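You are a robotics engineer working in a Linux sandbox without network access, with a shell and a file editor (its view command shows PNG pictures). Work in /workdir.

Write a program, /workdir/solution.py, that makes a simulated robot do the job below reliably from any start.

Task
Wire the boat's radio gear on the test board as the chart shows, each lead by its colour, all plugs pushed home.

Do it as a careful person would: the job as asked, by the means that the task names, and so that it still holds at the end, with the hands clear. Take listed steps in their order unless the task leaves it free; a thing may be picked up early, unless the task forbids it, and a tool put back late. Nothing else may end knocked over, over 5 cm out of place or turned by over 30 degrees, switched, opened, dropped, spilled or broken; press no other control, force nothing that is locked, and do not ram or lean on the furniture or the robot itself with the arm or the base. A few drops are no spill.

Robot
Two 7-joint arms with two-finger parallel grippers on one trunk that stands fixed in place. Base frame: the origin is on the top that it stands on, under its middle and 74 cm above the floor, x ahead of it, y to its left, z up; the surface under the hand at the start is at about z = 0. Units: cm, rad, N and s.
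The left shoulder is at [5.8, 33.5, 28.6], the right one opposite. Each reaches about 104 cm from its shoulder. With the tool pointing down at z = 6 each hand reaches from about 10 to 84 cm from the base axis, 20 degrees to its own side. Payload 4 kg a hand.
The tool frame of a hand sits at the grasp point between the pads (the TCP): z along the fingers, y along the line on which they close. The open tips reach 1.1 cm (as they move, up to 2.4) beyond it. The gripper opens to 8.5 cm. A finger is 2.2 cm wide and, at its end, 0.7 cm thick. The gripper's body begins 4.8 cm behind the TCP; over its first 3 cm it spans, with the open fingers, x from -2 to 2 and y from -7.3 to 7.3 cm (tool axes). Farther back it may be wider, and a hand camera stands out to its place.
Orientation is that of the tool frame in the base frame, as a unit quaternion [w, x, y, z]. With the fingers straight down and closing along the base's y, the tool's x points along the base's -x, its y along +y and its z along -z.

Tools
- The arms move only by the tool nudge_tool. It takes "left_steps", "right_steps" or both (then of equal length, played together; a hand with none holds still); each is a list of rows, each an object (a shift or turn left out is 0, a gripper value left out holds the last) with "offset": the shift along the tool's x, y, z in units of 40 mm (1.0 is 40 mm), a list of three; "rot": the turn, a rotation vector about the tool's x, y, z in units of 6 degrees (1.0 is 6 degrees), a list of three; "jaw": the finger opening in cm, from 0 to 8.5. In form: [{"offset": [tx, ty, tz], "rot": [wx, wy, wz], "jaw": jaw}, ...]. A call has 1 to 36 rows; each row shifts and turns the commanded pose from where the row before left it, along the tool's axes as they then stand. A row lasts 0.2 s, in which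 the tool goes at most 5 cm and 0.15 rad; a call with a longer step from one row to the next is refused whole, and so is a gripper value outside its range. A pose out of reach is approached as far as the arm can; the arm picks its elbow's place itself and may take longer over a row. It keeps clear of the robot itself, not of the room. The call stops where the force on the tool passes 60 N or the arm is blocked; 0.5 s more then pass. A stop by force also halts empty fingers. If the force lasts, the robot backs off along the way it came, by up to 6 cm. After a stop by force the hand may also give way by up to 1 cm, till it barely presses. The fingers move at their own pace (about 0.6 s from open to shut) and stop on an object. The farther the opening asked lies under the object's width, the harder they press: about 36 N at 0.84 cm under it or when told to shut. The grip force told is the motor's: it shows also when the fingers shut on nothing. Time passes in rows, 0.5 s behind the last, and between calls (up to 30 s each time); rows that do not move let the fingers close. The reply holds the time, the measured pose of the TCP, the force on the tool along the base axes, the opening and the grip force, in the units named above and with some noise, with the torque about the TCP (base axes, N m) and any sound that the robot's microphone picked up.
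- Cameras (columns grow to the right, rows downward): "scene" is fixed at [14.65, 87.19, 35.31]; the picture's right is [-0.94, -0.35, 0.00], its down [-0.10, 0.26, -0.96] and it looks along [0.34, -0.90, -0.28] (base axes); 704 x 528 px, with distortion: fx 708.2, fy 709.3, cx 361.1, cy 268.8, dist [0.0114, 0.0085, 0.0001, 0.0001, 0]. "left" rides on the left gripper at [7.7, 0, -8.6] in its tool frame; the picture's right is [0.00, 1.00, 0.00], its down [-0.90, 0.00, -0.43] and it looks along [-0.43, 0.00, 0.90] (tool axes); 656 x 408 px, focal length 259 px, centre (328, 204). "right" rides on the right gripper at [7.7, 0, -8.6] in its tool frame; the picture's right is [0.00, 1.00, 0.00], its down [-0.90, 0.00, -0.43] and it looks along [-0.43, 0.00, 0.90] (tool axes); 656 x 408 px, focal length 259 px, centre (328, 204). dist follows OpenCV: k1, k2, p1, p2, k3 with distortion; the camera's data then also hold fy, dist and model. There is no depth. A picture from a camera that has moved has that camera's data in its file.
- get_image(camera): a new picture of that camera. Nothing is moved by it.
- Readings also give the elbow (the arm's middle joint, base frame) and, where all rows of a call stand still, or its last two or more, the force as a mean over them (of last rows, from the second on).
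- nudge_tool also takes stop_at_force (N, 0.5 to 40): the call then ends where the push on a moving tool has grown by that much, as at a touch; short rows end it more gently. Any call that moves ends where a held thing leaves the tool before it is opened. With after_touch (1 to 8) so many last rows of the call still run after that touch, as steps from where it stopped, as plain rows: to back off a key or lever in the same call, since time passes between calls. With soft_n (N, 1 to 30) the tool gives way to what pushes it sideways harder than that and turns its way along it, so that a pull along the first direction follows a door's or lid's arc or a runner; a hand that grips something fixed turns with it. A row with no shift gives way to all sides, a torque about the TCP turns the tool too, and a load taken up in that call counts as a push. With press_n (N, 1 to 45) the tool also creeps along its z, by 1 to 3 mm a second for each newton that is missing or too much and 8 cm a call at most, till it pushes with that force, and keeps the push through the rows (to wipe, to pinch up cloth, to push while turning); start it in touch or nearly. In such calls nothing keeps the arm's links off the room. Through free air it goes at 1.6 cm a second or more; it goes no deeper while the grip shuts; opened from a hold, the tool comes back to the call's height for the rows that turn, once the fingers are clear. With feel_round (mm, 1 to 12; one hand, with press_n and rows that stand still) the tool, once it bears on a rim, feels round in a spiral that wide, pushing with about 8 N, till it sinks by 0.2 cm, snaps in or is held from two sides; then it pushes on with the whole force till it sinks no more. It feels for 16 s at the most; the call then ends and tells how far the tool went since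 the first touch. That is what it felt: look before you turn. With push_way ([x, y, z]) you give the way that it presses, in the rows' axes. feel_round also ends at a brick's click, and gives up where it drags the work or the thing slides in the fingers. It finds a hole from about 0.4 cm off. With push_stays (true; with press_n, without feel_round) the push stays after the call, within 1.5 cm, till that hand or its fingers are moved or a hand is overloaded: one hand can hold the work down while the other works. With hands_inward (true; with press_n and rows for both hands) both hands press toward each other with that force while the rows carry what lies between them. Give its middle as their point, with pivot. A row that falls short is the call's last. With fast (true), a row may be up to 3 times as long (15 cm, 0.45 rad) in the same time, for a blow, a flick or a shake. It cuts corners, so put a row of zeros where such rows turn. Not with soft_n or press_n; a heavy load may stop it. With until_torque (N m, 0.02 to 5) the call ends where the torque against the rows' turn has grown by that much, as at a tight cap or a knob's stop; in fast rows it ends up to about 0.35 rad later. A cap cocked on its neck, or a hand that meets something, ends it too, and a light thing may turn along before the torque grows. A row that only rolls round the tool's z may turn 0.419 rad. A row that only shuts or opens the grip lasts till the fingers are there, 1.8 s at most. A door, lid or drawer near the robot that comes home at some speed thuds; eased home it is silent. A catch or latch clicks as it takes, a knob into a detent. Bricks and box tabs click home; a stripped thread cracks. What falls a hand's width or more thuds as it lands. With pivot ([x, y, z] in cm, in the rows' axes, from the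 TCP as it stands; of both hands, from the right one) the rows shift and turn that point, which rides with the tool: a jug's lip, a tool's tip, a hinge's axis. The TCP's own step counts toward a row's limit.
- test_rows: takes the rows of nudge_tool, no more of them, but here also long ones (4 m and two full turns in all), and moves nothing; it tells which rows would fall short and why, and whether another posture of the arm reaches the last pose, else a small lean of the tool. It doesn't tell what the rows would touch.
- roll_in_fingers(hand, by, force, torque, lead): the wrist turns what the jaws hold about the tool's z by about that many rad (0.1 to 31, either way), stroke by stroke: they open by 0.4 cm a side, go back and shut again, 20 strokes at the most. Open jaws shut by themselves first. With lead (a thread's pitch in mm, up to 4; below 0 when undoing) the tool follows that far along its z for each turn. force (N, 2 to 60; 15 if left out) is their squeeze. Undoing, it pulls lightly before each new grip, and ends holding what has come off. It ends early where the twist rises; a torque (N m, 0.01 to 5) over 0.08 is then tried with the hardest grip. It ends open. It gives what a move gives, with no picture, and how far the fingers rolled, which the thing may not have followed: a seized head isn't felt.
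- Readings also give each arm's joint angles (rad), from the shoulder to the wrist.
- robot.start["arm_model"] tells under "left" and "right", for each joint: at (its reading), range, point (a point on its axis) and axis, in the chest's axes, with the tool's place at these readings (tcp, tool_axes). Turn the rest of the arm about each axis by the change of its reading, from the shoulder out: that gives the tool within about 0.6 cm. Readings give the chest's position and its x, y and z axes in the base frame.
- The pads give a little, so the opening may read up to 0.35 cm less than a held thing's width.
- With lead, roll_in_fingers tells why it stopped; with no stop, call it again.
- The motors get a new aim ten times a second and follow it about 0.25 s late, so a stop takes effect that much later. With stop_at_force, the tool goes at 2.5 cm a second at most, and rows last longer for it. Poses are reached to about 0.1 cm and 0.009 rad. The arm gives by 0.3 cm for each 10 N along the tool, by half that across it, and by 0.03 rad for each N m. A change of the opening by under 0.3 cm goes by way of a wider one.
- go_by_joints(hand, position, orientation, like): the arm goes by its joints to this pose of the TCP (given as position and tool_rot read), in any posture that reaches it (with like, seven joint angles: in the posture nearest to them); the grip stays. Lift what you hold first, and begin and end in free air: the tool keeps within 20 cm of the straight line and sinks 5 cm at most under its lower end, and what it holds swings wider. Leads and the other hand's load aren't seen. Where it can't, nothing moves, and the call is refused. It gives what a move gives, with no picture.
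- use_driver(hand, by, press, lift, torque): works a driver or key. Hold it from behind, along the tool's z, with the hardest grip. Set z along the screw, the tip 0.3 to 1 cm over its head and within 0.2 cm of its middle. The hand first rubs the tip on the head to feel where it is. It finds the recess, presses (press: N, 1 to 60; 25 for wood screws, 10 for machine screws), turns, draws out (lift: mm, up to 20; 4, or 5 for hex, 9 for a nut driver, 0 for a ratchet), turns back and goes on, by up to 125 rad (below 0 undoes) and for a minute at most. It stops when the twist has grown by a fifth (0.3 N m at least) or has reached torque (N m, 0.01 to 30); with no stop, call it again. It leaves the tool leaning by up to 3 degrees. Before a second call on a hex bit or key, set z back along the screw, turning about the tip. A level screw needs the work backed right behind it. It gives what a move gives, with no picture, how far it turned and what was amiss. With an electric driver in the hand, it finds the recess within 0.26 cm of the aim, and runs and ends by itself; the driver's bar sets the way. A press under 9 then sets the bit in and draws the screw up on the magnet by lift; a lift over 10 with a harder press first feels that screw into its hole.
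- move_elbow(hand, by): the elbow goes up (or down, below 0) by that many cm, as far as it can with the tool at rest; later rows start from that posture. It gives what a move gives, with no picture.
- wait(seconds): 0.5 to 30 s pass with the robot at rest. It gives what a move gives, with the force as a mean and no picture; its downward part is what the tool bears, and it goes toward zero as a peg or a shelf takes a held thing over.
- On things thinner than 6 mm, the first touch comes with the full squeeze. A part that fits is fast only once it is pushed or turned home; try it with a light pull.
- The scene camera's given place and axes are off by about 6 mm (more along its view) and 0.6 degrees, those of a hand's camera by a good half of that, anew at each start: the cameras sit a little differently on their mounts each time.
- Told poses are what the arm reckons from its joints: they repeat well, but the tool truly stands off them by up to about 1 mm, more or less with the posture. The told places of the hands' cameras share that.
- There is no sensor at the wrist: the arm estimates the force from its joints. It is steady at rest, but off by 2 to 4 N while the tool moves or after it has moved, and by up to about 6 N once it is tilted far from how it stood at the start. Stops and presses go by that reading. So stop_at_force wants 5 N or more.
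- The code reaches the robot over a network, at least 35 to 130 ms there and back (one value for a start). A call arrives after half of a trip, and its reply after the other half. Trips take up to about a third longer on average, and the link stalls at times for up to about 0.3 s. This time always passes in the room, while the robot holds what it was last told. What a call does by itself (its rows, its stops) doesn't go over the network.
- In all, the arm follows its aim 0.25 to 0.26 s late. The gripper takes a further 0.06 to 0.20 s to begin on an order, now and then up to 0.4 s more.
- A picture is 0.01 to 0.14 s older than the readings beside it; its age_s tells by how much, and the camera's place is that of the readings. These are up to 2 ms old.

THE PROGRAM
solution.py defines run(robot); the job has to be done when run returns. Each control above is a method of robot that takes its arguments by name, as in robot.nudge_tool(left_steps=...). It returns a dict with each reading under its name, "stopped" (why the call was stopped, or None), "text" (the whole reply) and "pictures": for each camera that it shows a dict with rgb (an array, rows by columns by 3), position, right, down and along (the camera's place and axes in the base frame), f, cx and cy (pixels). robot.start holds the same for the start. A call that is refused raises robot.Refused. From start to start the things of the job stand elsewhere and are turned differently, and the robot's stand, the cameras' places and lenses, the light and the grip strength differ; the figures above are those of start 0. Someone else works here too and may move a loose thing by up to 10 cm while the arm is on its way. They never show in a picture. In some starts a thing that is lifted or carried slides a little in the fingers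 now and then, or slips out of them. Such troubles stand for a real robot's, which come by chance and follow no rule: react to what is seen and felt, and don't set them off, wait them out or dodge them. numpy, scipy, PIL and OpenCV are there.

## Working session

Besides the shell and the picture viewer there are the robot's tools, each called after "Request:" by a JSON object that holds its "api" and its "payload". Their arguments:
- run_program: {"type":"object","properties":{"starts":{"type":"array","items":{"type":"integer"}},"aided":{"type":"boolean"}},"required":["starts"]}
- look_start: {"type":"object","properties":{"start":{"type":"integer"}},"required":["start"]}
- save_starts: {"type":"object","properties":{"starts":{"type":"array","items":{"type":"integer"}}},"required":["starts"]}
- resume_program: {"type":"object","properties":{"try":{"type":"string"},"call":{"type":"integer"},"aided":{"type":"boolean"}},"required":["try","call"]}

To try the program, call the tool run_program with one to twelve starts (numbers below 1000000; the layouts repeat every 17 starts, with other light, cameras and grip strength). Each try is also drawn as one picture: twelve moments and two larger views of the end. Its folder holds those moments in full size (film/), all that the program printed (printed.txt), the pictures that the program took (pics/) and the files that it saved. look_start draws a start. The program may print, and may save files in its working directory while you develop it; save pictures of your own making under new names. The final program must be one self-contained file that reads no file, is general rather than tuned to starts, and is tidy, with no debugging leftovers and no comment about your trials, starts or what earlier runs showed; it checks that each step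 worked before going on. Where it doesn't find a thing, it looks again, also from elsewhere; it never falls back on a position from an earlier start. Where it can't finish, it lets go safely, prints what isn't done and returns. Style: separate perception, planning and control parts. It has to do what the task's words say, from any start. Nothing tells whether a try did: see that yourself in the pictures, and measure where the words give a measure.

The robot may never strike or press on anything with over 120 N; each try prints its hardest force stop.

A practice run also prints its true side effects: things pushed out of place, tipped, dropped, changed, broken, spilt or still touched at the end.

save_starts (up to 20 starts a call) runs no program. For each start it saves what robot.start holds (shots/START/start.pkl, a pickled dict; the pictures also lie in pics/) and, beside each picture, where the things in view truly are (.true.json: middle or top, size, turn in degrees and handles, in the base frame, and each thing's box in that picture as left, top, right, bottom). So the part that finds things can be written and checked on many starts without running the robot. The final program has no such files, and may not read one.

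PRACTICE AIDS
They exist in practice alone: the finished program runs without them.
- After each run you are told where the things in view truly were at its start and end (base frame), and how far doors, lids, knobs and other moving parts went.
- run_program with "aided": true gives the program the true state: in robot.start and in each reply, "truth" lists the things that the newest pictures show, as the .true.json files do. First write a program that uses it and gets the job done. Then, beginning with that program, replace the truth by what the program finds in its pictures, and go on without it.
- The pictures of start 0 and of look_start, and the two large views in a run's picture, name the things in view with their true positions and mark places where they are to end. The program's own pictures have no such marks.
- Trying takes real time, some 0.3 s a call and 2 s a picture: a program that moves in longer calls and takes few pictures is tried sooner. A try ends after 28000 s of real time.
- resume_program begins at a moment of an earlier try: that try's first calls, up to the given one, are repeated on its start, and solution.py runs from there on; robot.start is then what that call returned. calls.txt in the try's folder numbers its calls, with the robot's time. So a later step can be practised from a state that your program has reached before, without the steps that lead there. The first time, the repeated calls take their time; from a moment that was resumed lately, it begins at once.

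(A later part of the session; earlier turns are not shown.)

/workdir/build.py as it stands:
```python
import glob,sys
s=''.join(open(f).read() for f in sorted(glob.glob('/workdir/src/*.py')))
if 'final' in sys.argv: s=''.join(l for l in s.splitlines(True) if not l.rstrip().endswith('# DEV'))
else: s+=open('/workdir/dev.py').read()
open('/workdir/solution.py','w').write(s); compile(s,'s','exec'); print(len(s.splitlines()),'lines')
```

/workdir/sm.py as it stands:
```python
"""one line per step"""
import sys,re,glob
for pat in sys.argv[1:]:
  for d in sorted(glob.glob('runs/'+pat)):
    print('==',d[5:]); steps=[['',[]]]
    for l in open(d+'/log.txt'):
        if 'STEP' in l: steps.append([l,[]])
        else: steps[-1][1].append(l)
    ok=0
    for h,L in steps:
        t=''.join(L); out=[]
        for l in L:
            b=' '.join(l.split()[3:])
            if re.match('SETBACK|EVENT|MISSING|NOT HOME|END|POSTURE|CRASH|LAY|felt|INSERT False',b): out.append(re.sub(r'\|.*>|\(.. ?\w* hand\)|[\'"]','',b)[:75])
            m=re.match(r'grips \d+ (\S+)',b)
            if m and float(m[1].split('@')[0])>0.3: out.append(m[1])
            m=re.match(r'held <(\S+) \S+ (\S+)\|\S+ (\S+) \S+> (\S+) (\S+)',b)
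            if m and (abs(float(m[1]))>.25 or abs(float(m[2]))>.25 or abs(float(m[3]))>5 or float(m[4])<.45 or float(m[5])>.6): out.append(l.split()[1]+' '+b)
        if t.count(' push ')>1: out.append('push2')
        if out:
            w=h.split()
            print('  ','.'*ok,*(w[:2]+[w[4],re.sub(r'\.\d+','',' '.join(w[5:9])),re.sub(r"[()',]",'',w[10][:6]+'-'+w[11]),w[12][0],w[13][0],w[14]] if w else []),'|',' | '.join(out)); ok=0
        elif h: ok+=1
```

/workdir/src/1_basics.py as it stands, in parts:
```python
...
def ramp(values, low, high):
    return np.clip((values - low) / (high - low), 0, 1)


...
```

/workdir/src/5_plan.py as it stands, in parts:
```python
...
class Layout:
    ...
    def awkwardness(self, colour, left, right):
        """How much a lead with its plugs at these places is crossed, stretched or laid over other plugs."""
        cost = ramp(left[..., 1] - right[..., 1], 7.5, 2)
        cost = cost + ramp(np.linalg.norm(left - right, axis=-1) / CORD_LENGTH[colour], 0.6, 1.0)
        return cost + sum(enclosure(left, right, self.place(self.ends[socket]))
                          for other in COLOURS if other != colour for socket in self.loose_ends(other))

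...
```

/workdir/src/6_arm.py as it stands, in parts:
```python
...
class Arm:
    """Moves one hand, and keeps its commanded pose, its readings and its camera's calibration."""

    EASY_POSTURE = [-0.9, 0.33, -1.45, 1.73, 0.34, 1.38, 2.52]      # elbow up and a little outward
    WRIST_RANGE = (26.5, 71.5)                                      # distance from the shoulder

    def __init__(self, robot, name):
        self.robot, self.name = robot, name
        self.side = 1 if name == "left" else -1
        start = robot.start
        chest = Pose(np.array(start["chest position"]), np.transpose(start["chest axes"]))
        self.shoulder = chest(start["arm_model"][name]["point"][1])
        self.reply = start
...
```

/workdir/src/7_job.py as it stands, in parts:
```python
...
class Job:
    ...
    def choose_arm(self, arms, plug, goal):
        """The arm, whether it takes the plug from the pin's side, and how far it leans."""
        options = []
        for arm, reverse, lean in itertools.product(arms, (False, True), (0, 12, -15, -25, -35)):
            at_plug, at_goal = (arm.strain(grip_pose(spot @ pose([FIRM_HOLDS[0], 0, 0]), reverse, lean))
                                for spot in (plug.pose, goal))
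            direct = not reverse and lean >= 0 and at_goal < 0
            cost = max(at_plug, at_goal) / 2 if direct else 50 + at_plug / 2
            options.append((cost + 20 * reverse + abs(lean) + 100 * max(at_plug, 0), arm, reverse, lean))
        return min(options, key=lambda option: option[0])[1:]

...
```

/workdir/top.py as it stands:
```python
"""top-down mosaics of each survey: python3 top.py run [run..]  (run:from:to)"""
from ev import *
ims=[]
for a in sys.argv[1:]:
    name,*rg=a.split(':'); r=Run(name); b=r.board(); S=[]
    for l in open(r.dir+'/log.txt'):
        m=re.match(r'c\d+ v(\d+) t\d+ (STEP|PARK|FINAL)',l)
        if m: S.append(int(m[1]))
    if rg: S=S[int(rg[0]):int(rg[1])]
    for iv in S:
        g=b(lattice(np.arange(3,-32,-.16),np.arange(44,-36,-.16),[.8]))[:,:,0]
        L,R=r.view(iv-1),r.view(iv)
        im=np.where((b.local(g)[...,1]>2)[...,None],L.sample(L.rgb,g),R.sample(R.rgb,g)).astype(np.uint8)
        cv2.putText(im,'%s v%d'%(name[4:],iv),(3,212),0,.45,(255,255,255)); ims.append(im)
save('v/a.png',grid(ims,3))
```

```bash
cd /workdir && python3 - <<'E'
s=open('src/5_plan.py').read()
s=s.replace('''is crossed, stretched or laid over other plugs."""
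        cost = ramp(left[..., 1] - right[..., 1], 7.5, 2)
''','''is crossed, skewed, stretched or laid over other plugs."""
        cost = ramp(left[..., 1] - right[..., 1], 7.5, 2) + 0.3 * ramp(abs(left[..., 0] - right[..., 0]), 4, 12)
''')
open('src/5_plan.py','w').write(s)
E
python3 build.py; python3 simplan.py
```

```text
1344 lines
0 8 [y -8,31>-7,35 l0] [y -10,23>-7,28 l0] R23 R15 W8 W-11 Y0 Y11 B-7 B-21 2.1s
1 8 [y -7,30>-6,35 l0] [y -6,21>-5,28 l0] R23 R15 W8 W-11 Y0 Y11 B-7 B-21 2.0s
2 8 W-11 W8 B-7 B-21 Y0 Y11 R15 R23 0.7s
3 8 W8 W-11 B-7 B-21 Y0 Y11 R15 R23 0.7s
4 8 [y -3,29>-6,36 l0] [y -4,20>-7,28 l0] R23 R15 W8 W-11 Y0 Y11 B-7 B-21 1.9s
5 8 [y -8,30>-6,36 l-15] [y -7,21>-6,28 l0] R23 R15 W8 W-11 Y0 Y11 B-7 B-21 1.5s
6 8 [y -18,21>-19,24 r0] R23 R15 W8 W-11 Y0 Y11 B-7 B-21 1.3s
7 8 [y -14,22>-18,25 r0] [y -15,13>-15,9 r0] R23 R15 W8 W-11 Y0 Y11 B-7 B-21 1.8s
8 8 [y -6,32>-6,36 l0] [y -4,23>-6,28 l0] R23 R15 W8 W-11 Y0 Y11 B-7 B-21 1.7s
9 8 [y -7,34>-6,36 r0] [y -6,25>-6,28 r0] R23 R15 W8 W-11 Y0 Y11 B-7 B-21 1.8s
10 8 [y -5,32>-6,36 l0] [y -7,23>-6,28 l0] R23 R15 [w -9,3>-8,5 l0] [w -6,-8>-6,-1 l0] B-21 B-7 W-11 W8 Y0 Y11 3.1s
11 8 [r -9,9>-20,9 r0] W8 W-11 Y0 Y11 R23 R15 B-7 B-21 1.0s
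12 8 [y -5,30>-6,36 l0] [y -5,21>-7,28 r0] R23 R15 W8 W-11 Y0 Y11 B-7 B-21 2.0s
13 8 [y -5,30>-6,36 l0] [y -8,22>-7,28 r0] R23 R15 B-21 B-7 W-11 W8 Y0 Y11 2.4s
14 8 [y -9,31>-7,36 l0] [y -5,23>-6,28 l0] R23 R15 W8 W-11 Y0 Y11 B-7 B-21 1.7s
15 8 [y -6,30>-6,36 l0] [y -6,21>-9,28 l0] R23 R15 W-11 W8 Y0 Y11 B-7 B-21 1.5s
16 8 [y -15,21>-18,26 r0] R23 R15 W8 W-11 Y0 Y11 B-7 B-21 1.5s
```

Request:
{"api": "run_program", "payload": {"starts": [41,43,44,45,47,48,49,50,52,53,54,56], "aided": true}}

```text
start 41: the program ran to its end; ended at 512 s after 272 calls; force stops 0; side effects: none; picture: runs/010_start41/film.png
truly, at the start (base frame, cm): red lead middle [28.0, 12.7, 0.3]; red plug middle [36.9, 15.8, 0.7], turned -87.0 degrees; red plug middle [37.3, 6.9, 0.7], turned -87.0 degrees; yellow lead middle [20.2, 20.7, 0.4]; yellow plug middle [30.2, 24.2, 0.7], turned -96.0 degrees; yellow plug middle [29.3, 15.2, 0.7], turned -96.0 degrees; white lead middle [24.2, 1.2, 0.3]; white plug middle [35.9, 1.8, 0.7], turned -118.0 degrees; white plug middle [30.3, -8.8, 0.7], turned -118.0 degrees; blue lead middle [28.1, -22.0, 0.3]; blue plug middle [37.6, -16.8, 0.7], turned -86.0 degrees; blue plug middle [38.3, -25.8, 0.7], turned -86.0 degrees; wiring chart middle [64.9, 10.7, 13.3], turned -89.0 degrees; lantern glazing middle [38.0, -42.5, 2.0], turned -90.0 degrees; wide tower ring middle [28.0, -42.0, 1.6], turned -90.0 degrees; chimney pot middle [46.0, -45.5, 0.9], turned -90.0 degrees
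truly, at the end (base frame, cm): red lead middle [34.3, 22.7, 1.4]; red plug middle [43.2, 25.0, 3.0], turned -90.0 degrees; red plug middle [43.2, 17.0, 3.0], turned -90.0 degrees; yellow lead middle [33.9, 7.8, 1.5]; yellow plug middle [43.2, 13.5, 3.0], turned -90.0 degrees; yellow plug middle [43.2, 2.0, 3.0], turned -90.0 degrees; white lead middle [34.2, 0.5, 1.4]; white plug middle [43.4, 10.0, 3.0], turned -90.0 degrees; white plug middle [43.4, -9.0, 3.0], turned -90.0 degrees; blue lead middle [34.0, -12.7, 1.6]; blue plug middle [43.4, -5.7, 3.0], turned -90.0 degrees; blue plug middle [43.4, -19.8, 3.0], turned -90.0 degrees; wiring chart middle [64.9, 10.7, 13.3], turned -89.0 degrees; lantern glazing middle [38.0, -42.5, 2.0], turned -90.0 degrees

start 43: the program ran to its end; ended at 542 s after 285 calls; force stops 0; side effects: none; picture: runs/010_start43/film.png
truly, at the start (base frame, cm): red lead middle [23.6, -1.4, 0.6]; red plug middle [27.7, 8.7, 0.7], turned -46.0 degrees; red plug middle [33.4, 1.7, 0.7], turned -45.0 degrees; yellow lead middle [22.9, 20.9, 0.3]; yellow plug middle [31.9, 26.5, 0.7], turned -84.0 degrees; yellow plug middle [32.9, 17.5, 0.7], turned -84.0 degrees; white lead middle [21.8, -7.6, 0.3]; white plug middle [33.5, -8.6, 0.7], turned -125.0 degrees; white plug middle [26.4, -18.3, 0.7], turned -126.0 degrees; blue lead middle [20.3, -33.0, 0.3]; blue plug middle [29.9, -28.1, 0.7], turned -87.0 degrees; blue plug middle [30.3, -37.0, 0.7], turned -87.0 degrees; wiring chart middle [59.4, -0.8, 13.3], turned -91.0 degrees; lantern glazing middle [33.0, -52.5, 2.0], turned -90.0 degrees; chimney pot middle [41.0, -55.5, 0.9], turned -90.0 degrees
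truly, at the end (base frame, cm): red lead middle [29.1, 9.0, 1.9]; red plug middle [38.2, 15.0, 3.0], turned -90.0 degrees; red plug middle [38.2, 7.0, 3.0], turned -90.0 degrees; yellow lead middle [28.9, -1.6, 1.6]; yellow plug middle [38.1, 3.5, 3.1], turned -90.0 degrees; yellow plug middle [38.2, -8.0, 3.0], turned -90.0 degrees; white lead middle [29.2, -9.5, 1.4]; white plug middle [38.3, 0.0, 3.0], turned -90.0 degrees; white plug middle [38.4, -19.0, 3.0], turned -90.0 degrees; blue lead middle [29.0, -22.6, 1.5]; blue plug middle [38.4, -15.7, 3.0], turned -90.0 degrees; blue plug middle [38.4, -29.8, 3.0], turned -90.0 degrees; wiring chart middle [59.4, -0.8, 13.3], turned -91.0 degrees; lantern glazing middle [33.0, -52.5, 2.0], turned -90.0 degrees
Trying again: the plug has moved.

start 44: the program ran to its end; ended at 595 s after 327 calls; force stops 0; side effects: none; picture: runs/010_start44/film.png
truly, at the start (base frame, cm): red lead middle [26.7, 12.4, 0.3]; red plug middle [36.9, 15.2, 0.7], turned -100.0 degrees; red plug middle [35.4, 6.3, 0.7], turned -100.0 degrees; yellow lead middle [29.0, 27.3, 0.3]; yellow plug middle [39.3, 29.7, 0.7], turned -102.0 degrees; yellow plug middle [37.5, 20.9, 0.7], turned -102.0 degrees; white lead middle [26.6, -8.1, 0.3]; white plug middle [34.7, 0.3, 0.7], turned -75.0 degrees; white plug middle [37.8, -11.2, 0.7], turned -75.0 degrees; blue lead middle [19.8, -14.4, 0.4]; blue plug middle [29.2, -9.0, 0.7], turned -84.0 degrees; blue plug middle [30.0, -18.0, 0.7], turned -84.0 degrees; wiring chart middle [64.6, -0.3, 13.3], turned -90.0 degrees
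truly, at the end (base frame, cm): red lead middle [34.1, 14.0, 1.7]; red plug middle [43.2, 20.0, 3.0], turned -90.0 degrees; red plug middle [43.2, 12.0, 3.0], turned -90.0 degrees; yellow lead middle [33.9, 3.4, 1.5]; yellow plug middle [43.2, 8.5, 3.0], turned -90.0 degrees; yellow plug middle [43.2, -3.0, 3.0], turned -90.0 degrees; white lead middle [34.2, -4.5, 1.5]; white plug middle [43.4, 5.0, 3.0], turned -90.0 degrees; white plug middle [43.4, -14.0, 3.0], turned -90.0 degrees; blue lead middle [34.0, -17.7, 1.5]; blue plug middle [43.4, -10.7, 3.0], turned -90.0 degrees; blue plug middle [43.4, -24.8, 3.0], turned -90.0 degrees; wiring chart middle [64.6, -0.3, 13.3], turned -90.0 degrees; lantern glazing middle [38.0, -47.5, 2.0], turned -90.0 degrees

start 45: the program ran to its end; ended at 533 s after 289 calls; force stops 0; side effects: none; picture: runs/010_start45/film.png
truly, at the start (base frame, cm): red lead middle [19.4, 13.1, 0.4]; red plug middle [27.6, 19.9, 0.7], turned -76.0 degrees; red plug middle [29.8, 11.1, 0.7], turned -76.0 degrees; yellow lead middle [25.6, 21.6, 0.3]; yellow plug middle [35.4, 25.4, 0.7], turned -94.0 degrees; yellow plug middle [34.8, 16.4, 0.7], turned -94.0 degrees; white lead middle [21.5, -0.1, 0.3]; white plug middle [32.9, 2.4, 0.7], turned -108.0 degrees; white plug middle [29.1, -9.0, 0.7], turned -108.0 degrees; blue lead middle [19.0, -26.1, 0.3]; blue plug middle [25.9, -17.7, 0.7], turned -64.0 degrees; blue plug middle [29.8, -25.9, 0.7], turned -64.0 degrees; wiring chart middle [58.7, 9.3, 13.3], turned -91.0 degrees
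truly, at the end (base frame, cm): red lead middle [28.7, 21.1, 1.5]; red plug middle [38.2, 25.0, 3.0], turned -90.0 degrees; red plug middle [38.2, 17.0, 3.0], turned -90.0 degrees; yellow lead middle [28.8, 7.9, 1.5]; yellow plug middle [38.2, 13.5, 3.0], turned -90.0 degrees; yellow plug middle [38.2, 2.0, 3.0], turned -90.0 degrees; white lead middle [29.2, 0.5, 1.4]; white plug middle [38.4, 10.0, 3.0], turned -90.0 degrees; white plug middle [38.4, -9.0, 3.0], turned -90.0 degrees; blue lead middle [29.0, -12.7, 1.5]; blue plug middle [38.4, -5.7, 3.0], turned -90.0 degrees; blue plug middle [38.4, -19.8, 2.9], turned -90.0 degrees; wiring chart middle [58.7, 9.3, 13.3], turned -91.0 degrees; lantern glazing middle [33.0, -42.5, 2.0], turned -90.0 degrees

start 47: the program ran to its end; ended at 469 s after 270 calls; force stops 0; side effects: none; picture: runs/010_start47/film.png
truly, at the start (base frame, cm): red lead middle [28.0, 1.8, 0.3]; red plug middle [37.0, 7.5, 0.7], turned -83.0 degrees; red plug middle [38.1, -1.4, 0.7], turned -83.0 degrees; yellow lead middle [28.4, 21.9, 0.3]; yellow plug middle [38.9, 22.9, 0.7], turned -110.0 degrees; yellow plug middle [35.9, 14.4, 0.7], turned -110.0 degrees; white lead middle [17.2, -5.0, 0.3]; white plug middle [27.2, 1.1, 0.7], turned -89.0 degrees; white plug middle [27.3, -10.9, 0.7], turned -89.0 degrees; blue lead middle [22.7, -22.8, 0.3]; blue plug middle [30.3, -15.2, 0.7], turned -69.0 degrees; blue plug middle [33.5, -23.6, 0.7], turned -69.0 degrees; wiring chart middle [63.9, -4.0, 13.3], turned -90.0 degrees
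truly, at the end (base frame, cm): red lead middle [34.1, 9.0, 1.8]; red plug middle [43.2, 15.0, 3.0], turned -90.0 degrees; red plug middle [43.2, 7.0, 3.0], turned -89.0 degrees; yellow lead middle [33.9, -1.6, 1.6]; yellow plug middle [43.2, 3.5, 3.0], turned -90.0 degrees; yellow plug middle [43.2, -8.0, 3.0], turned -90.0 degrees; white lead middle [34.2, -9.5, 1.5]; white plug middle [43.4, 0.0, 3.0], turned -90.0 degrees; white plug middle [43.4, -19.0, 3.0], turned -90.0 degrees; blue lead middle [34.0, -22.7, 1.5]; blue plug middle [43.4, -15.7, 3.0], turned -90.0 degrees; blue plug middle [43.4, -29.8, 3.0], turned -90.0 degrees; wiring chart middle [63.9, -4.0, 13.3], turned -90.0 degrees; lantern glazing middle [38.0, -52.5, 2.0], turned -90.0 degrees

start 48: the program ran to its end; ended at 467 s after 270 calls; force stops 0; side effects: none; picture: runs/010_start48/film.png
truly, at the start (base frame, cm): red lead middle [27.9, 18.4, 0.4]; red plug middle [38.5, 17.7, 0.7], turned -118.0 degrees; red plug middle [34.1, 9.8, 0.7], turned -119.0 degrees; yellow lead middle [28.6, 25.2, 0.4]; yellow plug middle [35.1, 33.5, 0.7], turned -62.0 degrees; yellow plug middle [39.3, 25.5, 0.7], turned -64.0 degrees; white lead middle [26.3, -2.3, 0.3]; white plug middle [36.7, 3.1, 0.7], turned -93.0 degrees; white plug middle [35.9, -8.9, 0.7], turned -93.0 degrees; blue lead middle [27.5, -17.8, 0.3]; blue plug middle [36.9, -12.4, 0.7], turned -85.0 degrees; blue plug middle [37.7, -21.4, 0.7], turned -85.0 degrees; wiring chart middle [64.0, 0.2, 13.3], turned -90.0 degrees
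truly, at the end (base frame, cm): red lead middle [36.7, 16.3, 2.3]; red plug middle [43.1, 24.9, 3.0], turned -87.0 degrees; red plug middle [43.2, 17.0, 3.0], turned -90.0 degrees; yellow lead middle [36.0, 10.9, 2.7]; yellow plug middle [43.2, 13.5, 3.0], turned -90.0 degrees; yellow plug middle [43.2, 2.0, 3.0], turned -91.0 degrees; white lead middle [34.2, 0.5, 1.5]; white plug middle [43.4, 10.0, 3.0], turned -90.0 degrees; white plug middle [43.4, -9.0, 3.0], turned -90.0 degrees; blue lead middle [34.0, -12.7, 1.6]; blue plug middle [43.4, -5.7, 3.0], turned -90.0 degrees; blue plug middle [43.4, -19.8, 3.0], turned -90.0 degrees; wiring chart middle [64.0, 0.2, 13.3], turned -90.0 degrees; lantern glazing middle [38.0, -42.5, 2.0], turned -90.0 degrees

start 49: the program ran to its end; ended at 489 s after 272 calls; force stops 0; side effects: none; picture: runs/010_start49/film.png
truly, at the start (base frame, cm): red lead middle [30.4, 13.1, 0.3]; red plug middle [39.9, 17.8, 0.7], turned -89.0 degrees; red plug middle [40.1, 8.8, 0.7], turned -89.0 degrees; yellow lead middle [28.6, 28.0, 0.3]; yellow plug middle [38.3, 32.1, 0.7], turned -92.0 degrees; yellow plug middle [37.9, 23.1, 0.7], turned -92.0 degrees; white lead middle [18.9, 7.9, 0.3]; white plug middle [30.0, 11.7, 0.7], turned -101.0 degrees; white plug middle [27.6, 0.0, 0.7], turned -101.0 degrees; blue lead middle [24.9, -18.3, 0.3]; blue plug middle [33.9, -12.5, 0.7], turned -82.0 degrees; blue plug middle [35.3, -21.4, 0.7], turned -82.0 degrees; wiring chart middle [63.8, 10.5, 13.3], turned -89.0 degrees
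truly, at the end (base frame, cm): red lead middle [33.7, 20.4, 1.7]; red plug middle [43.2, 25.0, 3.0], turned -89.0 degrees; red plug middle [43.2, 17.0, 3.0], turned -89.0 degrees; yellow lead middle [33.8, 7.8, 1.5]; yellow plug middle [43.2, 13.5, 3.0], turned -90.0 degrees; yellow plug middle [43.1, 2.0, 2.9], turned -90.0 degrees; white lead middle [34.2, 0.5, 1.5]; white plug middle [43.4, 10.0, 3.0], turned -90.0 degrees; white plug middle [43.4, -9.0, 3.0], turned -90.0 degrees; blue lead middle [34.0, -12.7, 1.5]; blue plug middle [43.4, -5.7, 3.0], turned -90.0 degrees; blue plug middle [43.4, -19.8, 3.0], turned -90.0 degrees; wiring chart middle [63.8, 10.5, 13.3], turned -89.0 degrees; lantern glazing middle [38.0, -42.5, 2.0], turned -90.0 degrees

start 50: the program ran to its end; ended at 496 s after 272 calls; force stops 0; side effects: none; picture: runs/010_start50/film.png
truly, at the start (base frame, cm): red lead middle [25.0, 13.5, 0.3]; red plug middle [34.2, 18.9, 0.7], turned -85.0 degrees; red plug middle [35.0, 9.9, 0.7], turned -85.0 degrees; yellow lead middle [19.7, 18.0, 0.4]; yellow plug middle [28.9, 23.2, 0.7], turned -85.0 degrees; yellow plug middle [29.5, 14.1, 0.7], turned -86.0 degrees; white lead middle [20.6, -1.3, 0.3]; white plug middle [30.6, 4.8, 0.7], turned -90.0 degrees; white plug middle [30.7, -7.2, 0.7], turned -90.0 degrees; blue lead middle [26.2, -15.3, 0.3]; blue plug middle [36.7, -17.6, 0.7], turned -127.0 degrees; blue plug middle [31.4, -24.8, 0.7], turned -127.0 degrees; wiring chart middle [63.4, 1.3, 13.3], turned -89.0 degrees; lantern glazing middle [38.0, -42.5, 2.0], turned -90.0 degrees
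truly, at the end (base frame, cm): red lead middle [33.7, 21.0, 1.5]; red plug middle [43.2, 25.0, 3.0], turned -90.0 degrees; red plug middle [43.2, 17.0, 3.0], turned -90.0 degrees; yellow lead middle [33.9, 7.7, 1.5]; yellow plug middle [43.2, 13.5, 3.0], turned -90.0 degrees; yellow plug middle [43.2, 2.0, 3.0], turned -90.0 degrees; white lead middle [34.2, 0.5, 1.4]; white plug middle [43.4, 10.0, 3.0], turned -90.0 degrees; white plug middle [43.4, -9.0, 3.0], turned -90.0 degrees; blue lead middle [34.0, -12.6, 1.5]; blue plug middle [43.4, -5.7, 3.0], turned -90.0 degrees; blue plug middle [43.4, -19.8, 3.0], turned -90.0 degrees; wiring chart middle [63.4, 1.3, 13.3], turned -89.0 degrees; lantern glazing middle [38.0, -42.5, 2.0], turned -90.0 degrees

start 52: the program ran to its end; ended at 473 s after 270 calls; force stops 0; side effects: none; picture: runs/010_start52/film.png
truly, at the start (base frame, cm): red lead middle [28.2, 14.7, 0.3]; red plug middle [38.6, 16.8, 0.7], turned -104.0 degrees; red plug middle [36.4, 8.1, 0.7], turned -104.0 degrees; yellow lead middle [27.6, 26.8, 0.3]; yellow plug middle [36.4, 32.6, 0.7], turned -82.0 degrees; yellow plug middle [37.7, 23.7, 0.7], turned -82.0 degrees; white lead middle [26.9, -2.7, 0.3]; white plug middle [36.9, 3.3, 0.7], turned -90.0 degrees; white plug middle [36.9, -8.7, 0.7], turned -90.0 degrees; blue lead middle [23.0, -20.9, 0.3]; blue plug middle [32.7, -16.0, 0.7], turned -88.0 degrees; blue plug middle [33.1, -25.0, 0.7], turned -88.0 degrees; wiring chart middle [64.0, 0.1, 13.3], turned -91.0 degrees; lantern glazing middle [38.0, -42.5, 2.0], turned -90.0 degrees
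truly, at the end (base frame, cm): red lead middle [34.1, 19.0, 1.8]; red plug middle [43.2, 25.0, 3.0], turned -90.0 degrees; red plug middle [43.2, 17.0, 3.0], turned -90.0 degrees; yellow lead middle [33.9, 8.4, 1.6]; yellow plug middle [43.2, 13.5, 3.0], turned -90.0 degrees; yellow plug middle [43.2, 2.0, 3.0], turned -90.0 degrees; white lead middle [34.2, 0.5, 1.4]; white plug middle [43.4, 10.0, 3.0], turned -90.0 degrees; white plug middle [43.4, -9.0, 3.0], turned -89.0 degrees; blue lead middle [34.0, -12.7, 1.5]; blue plug middle [43.4, -5.7, 3.0], turned -90.0 degrees; blue plug middle [43.4, -19.8, 3.0], turned -90.0 degrees; wiring chart middle [64.0, 0.1, 13.3], turned -91.0 degrees; lantern glazing middle [38.0, -42.5, 2.0], turned -90.0 degrees

start 53: the program ran to its end; ended at 409 s after 232 calls; force stops 0; side effects: none; picture: runs/010_start53/film.png
truly, at the start (base frame, cm): red lead middle [28.2, 12.6, 0.3]; red plug middle [38.0, 16.7, 0.7], turned -92.0 degrees; red plug middle [37.6, 7.7, 0.7], turned -92.0 degrees; yellow lead middle [23.4, 22.8, 0.4]; yellow plug middle [34.0, 22.6, 0.7], turned -116.0 degrees; yellow plug middle [30.0, 14.6, 0.7], turned -117.0 degrees; white lead middle [21.3, -3.7, 0.3]; white plug middle [33.0, -4.2, 0.7], turned -123.0 degrees; white plug middle [26.4, -14.3, 0.7], turned -123.0 degrees; blue lead middle [24.5, -25.8, 0.3]; blue plug middle [35.1, -23.5, 0.7], turned -103.0 degrees; blue plug middle [33.1, -32.3, 0.7], turned -103.0 degrees; wiring chart middle [64.2, -6.2, 13.3], turned -90.0 degrees; lantern glazing middle [38.0, -52.5, 2.0], turned -90.0 degrees; chimney pot middle [46.0, -55.5, 0.9], turned -90.0 degrees
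truly, at the end (base frame, cm): red lead middle [33.7, 10.9, 1.5]; red plug middle [43.2, 15.0, 3.0], turned -90.0 degrees; red plug middle [43.2, 7.0, 3.0], turned -90.0 degrees; yellow lead middle [33.9, -2.3, 1.5]; yellow plug middle [43.2, 3.5, 3.0], turned -90.0 degrees; yellow plug middle [43.2, -8.0, 3.0], turned -90.0 degrees; white lead middle [34.2, -9.5, 1.4]; white plug middle [43.4, 0.0, 3.0], turned -90.0 degrees; white plug middle [43.4, -19.0, 3.0], turned -90.0 degrees; blue lead middle [34.0, -22.7, 1.5]; blue plug middle [43.4, -15.7, 3.0], turned -90.0 degrees; blue plug middle [43.4, -29.8, 3.0], turned -90.0 degrees; wiring chart middle [64.2, -6.2, 13.3], turned -90.0 degrees; lantern glazing middle [38.0, -52.5, 2.0], turned -90.0 degrees

start 54: the program ran to its end; ended at 478 s after 253 calls; force stops 0; side effects: none; picture: runs/010_start54/film.png
truly, at the start (base frame, cm): red lead middle [29.0, 29.5, 0.3]; red plug middle [39.5, 33.1, 0.7], turned -95.0 degrees; red plug middle [37.3, 22.2, 0.7], turned -106.0 degrees; yellow lead middle [28.3, 34.4, 0.4]; yellow plug middle [37.1, 38.6, 0.7], turned -92.0 degrees; yellow plug middle [38.6, 31.4, 0.7], turned -85.0 degrees; white lead middle [28.1, 5.7, 0.3]; white plug middle [39.7, 7.1, 0.7], turned -114.0 degrees; white plug middle [34.8, -3.9, 0.7], turned -114.0 degrees; blue lead middle [21.2, -16.3, 0.3]; blue plug middle [30.7, -11.1, 0.7], turned -86.0 degrees; blue plug middle [31.3, -20.1, 0.7], turned -86.0 degrees; wiring chart middle [63.2, 13.3, 13.3], turned -90.0 degrees
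truly, at the end (base frame, cm): red lead middle [33.7, 26.0, 1.5]; red plug middle [43.2, 30.0, 3.0], turned -90.0 degrees; red plug middle [43.1, 22.0, 3.0], turned -90.0 degrees; yellow lead middle [33.9, 12.7, 1.5]; yellow plug middle [43.2, 18.5, 3.0], turned -90.0 degrees; yellow plug middle [43.2, 7.0, 3.0], turned -90.0 degrees; white lead middle [34.2, 5.5, 1.4]; white plug middle [43.4, 15.0, 3.0], turned -90.0 degrees; white plug middle [43.4, -4.0, 3.0], turned -90.0 degrees; blue lead middle [34.0, -7.6, 1.5]; blue plug middle [43.4, -0.7, 3.0], turned -90.0 degrees; blue plug middle [43.4, -14.8, 3.0], turned -90.0 degrees; wiring chart middle [63.2, 13.3, 13.3], turned -90.0 degrees; lantern glazing middle [38.0, -37.5, 2.0], turned -90.0 degrees

start 56: the program ran to its end; ended at 565 s after 310 calls; force stops 0; side effects: none; picture: runs/010_start56/film.png
truly, at the start (base frame, cm): red lead middle [21.6, 16.3, 0.3]; red plug middle [28.8, 24.1, 0.7], turned -68.0 degrees; red plug middle [32.1, 15.7, 0.7], turned -68.0 degrees; yellow lead middle [21.8, 32.5, 0.3]; yellow plug middle [31.0, 37.7, 0.7], turned -85.0 degrees; yellow plug middle [31.7, 28.8, 0.7], turned -85.0 degrees; white lead middle [21.6, 0.1, 0.3]; white plug middle [30.0, 8.2, 0.7], turned -76.0 degrees; white plug middle [32.9, -3.5, 0.7], turned -76.0 degrees; blue lead middle [14.1, -11.6, 0.3]; blue plug middle [23.5, -6.3, 0.7], turned -85.0 degrees; blue plug middle [24.2, -15.3, 0.7], turned -85.0 degrees; wiring chart middle [58.7, 5.4, 13.3], turned -88.0 degrees
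truly, at the end (base frame, cm): red lead middle [29.1, 24.0, 1.8]; red plug middle [38.2, 30.0, 3.0], turned -90.0 degrees; red plug middle [38.2, 22.0, 3.0], turned -90.0 degrees; yellow lead middle [28.9, 13.4, 1.6]; yellow plug middle [38.2, 18.5, 3.0], turned -90.0 degrees; yellow plug middle [38.2, 7.0, 3.0], turned -90.0 degrees; white lead middle [29.2, 5.6, 1.4]; white plug middle [38.4, 15.0, 3.0], turned -90.0 degrees; white plug middle [38.4, -4.0, 3.0], turned -90.0 degrees; blue lead middle [29.0, -7.6, 1.6]; blue plug middle [38.4, -0.7, 3.0], turned -90.0 degrees; blue plug middle [38.4, -14.8, 3.0], turned -90.0 degrees; wiring chart middle [58.7, 5.4, 13.3], turned -88.0 degrees; lantern glazing middle [33.0, -37.5, 2.0], turned -90.0 degrees
```

```bash
cd /workdir && sed -i 's/|LAY|felt/|felt/' sm.py && python3 sm.py '010*' && python3 top.py 010_start48:0:11 010_start52:4:11
```

```text
== 010_start41
   . c59 v20 yellow <29 15 0|-9 0 PARK-21/21 r F 0 | 0.53@-0.3/2.2/z2.6/r0.0
   ... c147 v43 white <30 -8 0|-47 4 RECE-CH2 l F 0 | v47 held <0.04 -0.06 -0.04|-0.0 0.0 0.0> 0.39 0.14
   ... c239 v67 blue <38 -25 0|-40 4 SERV-IN l F 0 | END real 688.32 cpu 28.19
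== 010_start43
   .... c122 v37 white <33 -8 0|-35 1 CONT-SIGNAL l F 0 | v41 held <0.07 -0.03 0.05|-0.2 6.2 0.0> 0.77 0.57 | push2
    c146 v43 white <26 -18 0|-47 0 RECE-CH2 l F 0 | v47 held <0.11 -0.03 0.09|0.1 6.9 -0.1> 0.82 0.62
   .. c215 v61 blue <29 -27 0|5 6 RECE-CH1 l F 0 | EVENT left left hand out of reach, approached as far as the arm can: row 4 
    c238 v67 blue <30 -35 0|-54 -1 SERV-IN l F 12 | EVENT left left hand out of reach, approached as far as the arm can: row 11 | EVENT left left hand out of reach, approached as far as the arm can: row 1  | SETBACK the plug has moved | EVENT left left hand out of reach, approached as far as the arm can: row 3 
    c252 v72 blue <32 -35 0|-57 -0 SERV-IN r F 0 | END real 750.79 cpu 29.63
== 010_start44
   ....... c183 v53 blue <29 -8 0|34 8 RECE-CH1 l F 0 | 1.34@2.6/1.4/z2.5/r0.0
   .... c294 v82 yellow <35 17 0|56 -5 CONT-MOTOR r F 0 | END real 845.23 cpu 33.19
== 010_start45
   ....... c191 v55 red <21 9 1|-73 -14 CONT-BATT r F 0 | 1.29@-2.7/1.4/z2.5/r4.0
   .. c256 v72 blue <30 -24 0|-51 -3 SERV-IN l F 0 | END real 725.19 cpu 29.02
== 010_start47
   ........ c214 v61 white <31 5 0|56 -2 CONT-SIGNAL l F 0 | 0.32@0.1/2.2/z2.6/r0.0
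    c237 v67 yellow <34 13 0|66 -3 CONT-MOTOR l F 0 | v71 held <0.00 -0.06 -0.08|0.2 -8.8 -0.1> 0.95 0.80 | END real 713.74 cpu 27.52
== 010_start48
   ......... c237 v67 blue <37 -20 0|-27 1 SERV-IN r F 0 | END real 672.41 cpu 27.95
== 010_start49
   ....... c193 v55 white <32 15 0|68 -5 CONT-SIGNAL r F 0 | 0.88@0.1/1.9/z2.5/r0.0
   . c239 v67 blue <35 -20 0|-36 -0 SERV-IN l F 0 | END real 753.42 cpu 27.39
== 010_start50
   .. c82 v26 yellow <29 14 0|-16 1 PARK-23/12 r F 0 | 1.20@-0.3/2.2/z2.8/r0.0
   .. c147 v43 white <31 -7 0|-43 3 RECE-CH2 r F 0 | v47 held <0.14 0.04 0.11|0.6 5.6 -0.2> 0.93 0.51
   . c193 v55 yellow <27 23 0|83 -5 CONT-MOTOR r F 0 | v59 held <0.01 0.03 -0.02|0.1 -5.2 -0.0> 0.95 0.47
   . c239 v67 blue <31 -24 0|-58 -2 SERV-IN l F 0 | END real 680.30 cpu 28.78
== 010_start52
   ......... c237 v67 blue <33 -24 0|-54 -3 SERV-IN l F 0 | END real 650.42 cpu 29.72
== 010_start53
   ..... c153 v45 yellow <32 16 0|71 -5 CONT-MOTOR r F 0 | 0.36@0.1/2.2/z2.6/r0.0
   . c199 v57 red <37 16 0|16 -0 BATT-OUT r F 0 | END real 583.97 cpu 24.92
== 010_start54
   .... c132 v39 yellow <38 31 0|5 0 MOTO-IN l F 0 | 1.39@-2.7/1.4/z2.5/r5.3
    c151 v44 yellow <34 28 0|-0 -1 MOTO-IN r F 0 | EVENT right right hand out of reach, approached as far as the arm can: row 
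   .. c220 v62 red <39 33 0|3 -0 BATT-OUT l F 0 | END real 649.64 cpu 26.99
== 010_start56
   ........... c277 v77 blue <25 -15 0|-57 -2 SERV-IN l F 0 | END real 745.13 cpu 32.87
```

View /workdir/v/a.png

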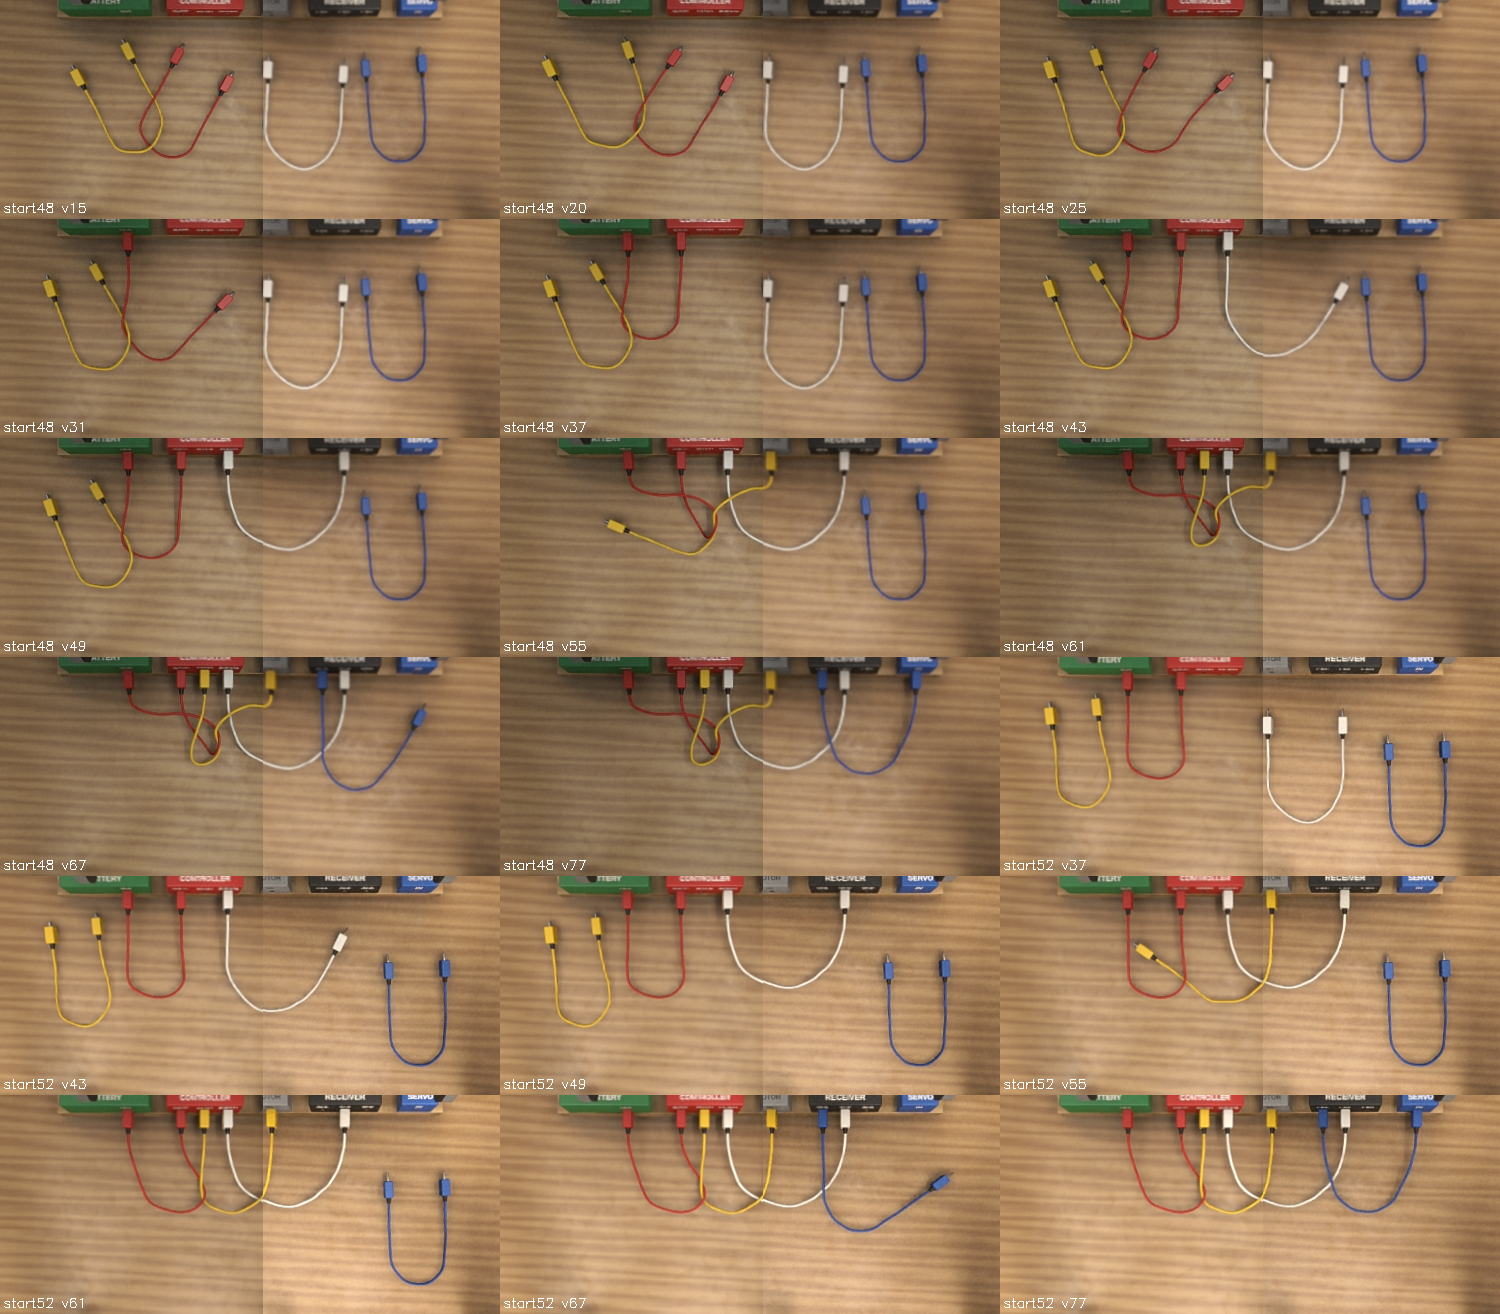

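```bash
cd /workdir && grep -A12 "c238 v67.*STEP" runs/010_start43/log.txt | cut -c1-230; awk '$1>=238 && $1<=251' runs/010_start43/moves.txt | cut -c1-330; grep -A14 "c122 v37.*STEP" runs/010_start43/log.txt | cut -c1-200 | tail -12
```

```text
c238 v67 t448 STEP blue <30.62 -35.85 0.95|-54.0 -1.9 0.6> ('SERVO', 'IN') left False 12
c240 v67 t455 EVENT left left hand out of reach, approached as far as the arm can: row 11 (row 11: joint 4 at its end (1 is at the shoulder); short by 3.8 
c242 v68 t456 EVENT left left hand out of reach, approached as far as the arm can: row 1 (row 1: joint 4 at its end (1 is at the shoulder); short by 1.4 cm
c243 v69 t456    close blue <30.62 -35.92 1.03|-56.2 -7.2 -5.2> 2.75 err [-0.06 0.12 0.30] -52.00 0
c246 v70 t466 SETBACK the plug has moved
c247 v70 t467 EVENT left left hand out of reach, approached as far as the arm can: row 3 (row 3: joint 4 at its end (1 is at the shoulder); short by 2.1 cm
c252 v72 t484    survey blue <38.18 -15.66 3.31|-0.1 3.2 0.4> 2.75 err [-0.02 0.04 0.32] 0.00 -1
c252 v72 t484    survey blue <32.29 -35.56 0.95|-57.1 -0.6 1.1> 2.53 err [-0.00 0.17 0.24] -56.00 0
c252 v72 t484    survey white <38.18 -0.05 2.66|-0.6 -9.9 6.1> 2.47 err [0.08 -0.05 -0.38] 0.00 0
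c252 v72 t484    survey yellow <38.06 -8.00 3.31|-0.3 -12.8 1.3> 2.46 err [-0.14 -0.00 0.31] 0.00 0
c252 v72 t484    survey yellow <38.05 3.46 3.35|-1.3 2.3 4.6> 2.38 err [-0.05 -0.04 0.25] 0.00 2
c252 v72 t484    survey red <38.02 14.94 3.13|-0.3 -2.3 -4.7> 2.37 err [-0.18 -0.06 0.13] 0.00 0
c252 v72 t484    survey red <38.22 7.01 3.18|3.2 -2.4 -6.4> 2.09 err [0.02 0.01 0.18] 0.00 0
239 451.8 nudge r <38.15 -46.08 29.95|-24.4 -10.2 0.1> F [-1.9, 0.3, -1.3] 8.51 0.0 J [-0.72 0.27 -0.42 1.61 0.09 1.46 3.00]
240 455.0 nudge l <38.44 -25.69 11.75|-0.0 -18.9 -0.1> F [-1.1, 1.4, 1.4] 8.51 0.1 J [0.93 1.38 -0.54 0.07 0.25 1.87 2.11] left hand out of reach, approached as far as the arm can: row 11 (row 11: joint 4 at its end (1 is at the shoulder); short by 3.8 cm and 0.017 rad)
242 456.4 nudge l <37.51 -27.87 11.66|0.1 -14.7 -0.5> F [-0.4, 0.3, 1.9] 8.51 0.1 J [0.99 1.38 -0.48 0.04 0.25 1.84 2.09] left hand out of reach, approached as far as the arm can: row 1 (row 1: joint 4 at its end (1 is at the shoulder); short by 1.4 cm and 0.035 rad)
244 465.1 nudge l <30.55 -35.81 8.08|-56.1 4.7 -0.2> F [0.5, 0.3, 1.8] 8.51 0.1 J [1.40 1.58 2.47 0.52 -2.40 1.87 3.06]
246 466.5 nudge l <30.59 -35.77 11.06|-55.8 4.6 -0.4> F [0.2, 0.8, 0.1] 8.51 0.2 J [1.39 1.52 2.45 0.46 -2.37 1.89 3.04]
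247 467.9 nudge l <30.57 -35.64 19.52|-56.0 5.0 -0.3> F [-0.5, 1.3, 0.5] 8.51 0.0 J [1.27 1.27 2.37 0.04 -2.34 1.81 2.88] left hand out of reach, approached as far as the arm can: row 3 (row 3: joint 4 at its end (1 is at the shoulder); short by 2.1 cm and 0.0 rad)
248 479.3 go_by l <37.99 26.04 31.99|-0.2 0.2 0.0> F [-0.7, -0.3, 1.3] 8.51 0.0 J [-0.94 0.34 -1.49 1.74 0.34 1.38 2.53]
249 481.6 nudge l <32.48 5.92 30.00|0.3 -15.1 -0.1> F [-0.6, 2.0, 1.7] 8.51 0.0 J [-0.04 0.58 -1.17 1.49 0.29 1.53 2.00]
250 484.2 nudge r <32.33 -18.02 30.01|0.2 -15.1 0.0> F [-1.3, -0.5, -0.7] 8.51 0.1 J [-0.17 0.26 -0.73 1.69 0.03 1.48 2.57]
c129 v40 t229    grips 10 0.00@-0.3/2.2/z2.5/r0.0 0.14@0.1/2.2/z2.5/r0.0 0.00@-0.3/2.2/z2.5/r0.0
c136 v41 t244    front <0.25 -0.00 -2.04|0.0 0.2 0.0> 1.41 world <35.41 -0.04 3.12|-0.1 -0.1 -0.2> err [0.01 -0.04 -0.18] 0.00 -3
c136 v41 t244    held <0.07 -0.03 0.05|-0.2 6.2 0.0> 0.77 0.57
c136 v41 t244    seen white <35.48 -0.07 3.17|-0.1 6.1 -0.2> None err [0.08 -0.07 -0.11] 0.00 -3
c136 v41 t244    socket [1.30 0.00 -0.00]
c138 v41 t250    push 18 0 <-0.18 0.03 -0.05|-0.1 -0.8 0.2> [-1.9, -0.6, -2.2]
c139 v41 t253    push 30 1 <0.25 0.04 -0.04|-0.4 -1.5 0.4> [-20.5, 1.8, 2.9]
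c139 v41 t253 INSERT True -0.24
c146 v43 t262    survey blue <29.63 -28.04 0.87|0.7 -1.3 -9.8> 2.65 err [-0.07 0.07 0.16] 3.00 0
c146 v43 t262    survey white <26.33 -18.13 0.80|-47.1 0.1 -5.7> 2.59 err [-0.04 -0.07 0.10] -45.00 0
c146 v43 t262    survey blue <30.09 -37.00 0.85|-1.4 -3.1 -14.3> 2.58 err [-0.02 -0.01 0.14] 3.00 0
c146 v43 t262    survey yellow <32.92 20.54 0.84|6.6 -2.7 5.4> 2.55 err [0.02 0.04 0.14] 4.00 0
```

```bash
cd /workdir && python3 - <<'E'
s=open('src/7_job.py').read()
s=s.replace("(0, 12, -15, -25, -35)):","(0, 12, -6, -15, -25, -35)):").replace("not reverse and lean >= 0 and","not reverse and lean > -10 and")
open('src/7_job.py','w').write(s)
s=open('src/6_arm.py').read()
s=s.replace("(26.5, 71.5)","(26.5, 69.0)")
open('src/6_arm.py','w').write(s)
E
python3 build.py; python3 simplan.py | cut -c1-140
```

```text
1344 lines
0 8 [y -8,31>-7,35 l0] [y -10,23>-7,28 l0] R23 R15 W8 W-11 Y0 Y11 B-7 B-21 2.1s
1 8 [y -7,30>-6,35 l0] [y -6,21>-5,28 l0] R23 R15 W8 W-11 Y0 Y11 B-7 B-21 2.1s
2 8 W-11 W8 B-7 B-21 Y0 Y11 R15 R23 0.7s
3 8 W8 W-11 B-7 B-21 Y0 Y11 R15 R23 0.6s
4 8 [y -3,29>-6,36 l0] [y -4,20>-7,28 l0] R23 R15 W8 W-11 Y0 Y11 B-7 B-21 1.9s
5 8 [y -8,30>-6,36 l-6] [y -7,21>-6,28 l0] R23 R15 W8 W-11 Y0 Y11 B-7 B-21 1.6s
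6 8 [y -18,21>-19,24 r0] R23 R15 W8 W-11 Y0 Y11 B-7 B-21 1.3s
7 8 [y -14,22>-18,25 r0] [y -15,13>-15,9 r0] R23 R15 W8 W-11 Y0 Y11 B-7 B-21 2.0s
8 8 [y -6,32>-6,36 l0] [y -4,23>-6,28 l0] R23 R15 W8 W-11 Y0 Y11 B-7 B-21 2.0s
9 8 [y -7,34>-6,36 r0] [y -6,25>-6,28 r0] R23 R15 W8 W-11 Y0 Y11 B-7 B-21 1.8s
10 8 [y -5,32>-6,36 l0] [y -7,23>-6,28 l0] R23 R15 [w -9,3>-8,5 l0] [w -6,-8>-6,-1 l0] B-21 B-7 W-11 W8 Y0 Y11 3.2s
11 8 [r -9,9>-20,9 r0] W8 W-11 Y0 Y11 R23 R15 B-7 B-21 1.1s
12 8 [y -5,30>-6,36 l0] [y -5,21>-7,28 r0] R23 R15 W8 W-11 Y0 Y11 B-7 B-21 2.2s
13 8 [y -5,30>-6,36 l0] [y -8,22>-7,28 r0] R23 R15 B-21 B-7 W-11 W8 Y0 Y11 2.7s
14 8 [y -9,31>-7,36 l0] [y -5,23>-6,28 l0] R23 R15 W8 W-11 Y0 Y11 B-7 B-21 1.9s
15 8 [y -6,30>-6,36 l0] [y -6,21>-9,28 l0] R23 R15 W-11 W8 Y0 Y11 B-7 B-21 1.6s
16 8 [y -15,21>-18,26 r0] R23 R15 W8 W-11 Y0 Y11 B-7 B-21 1.6s
```

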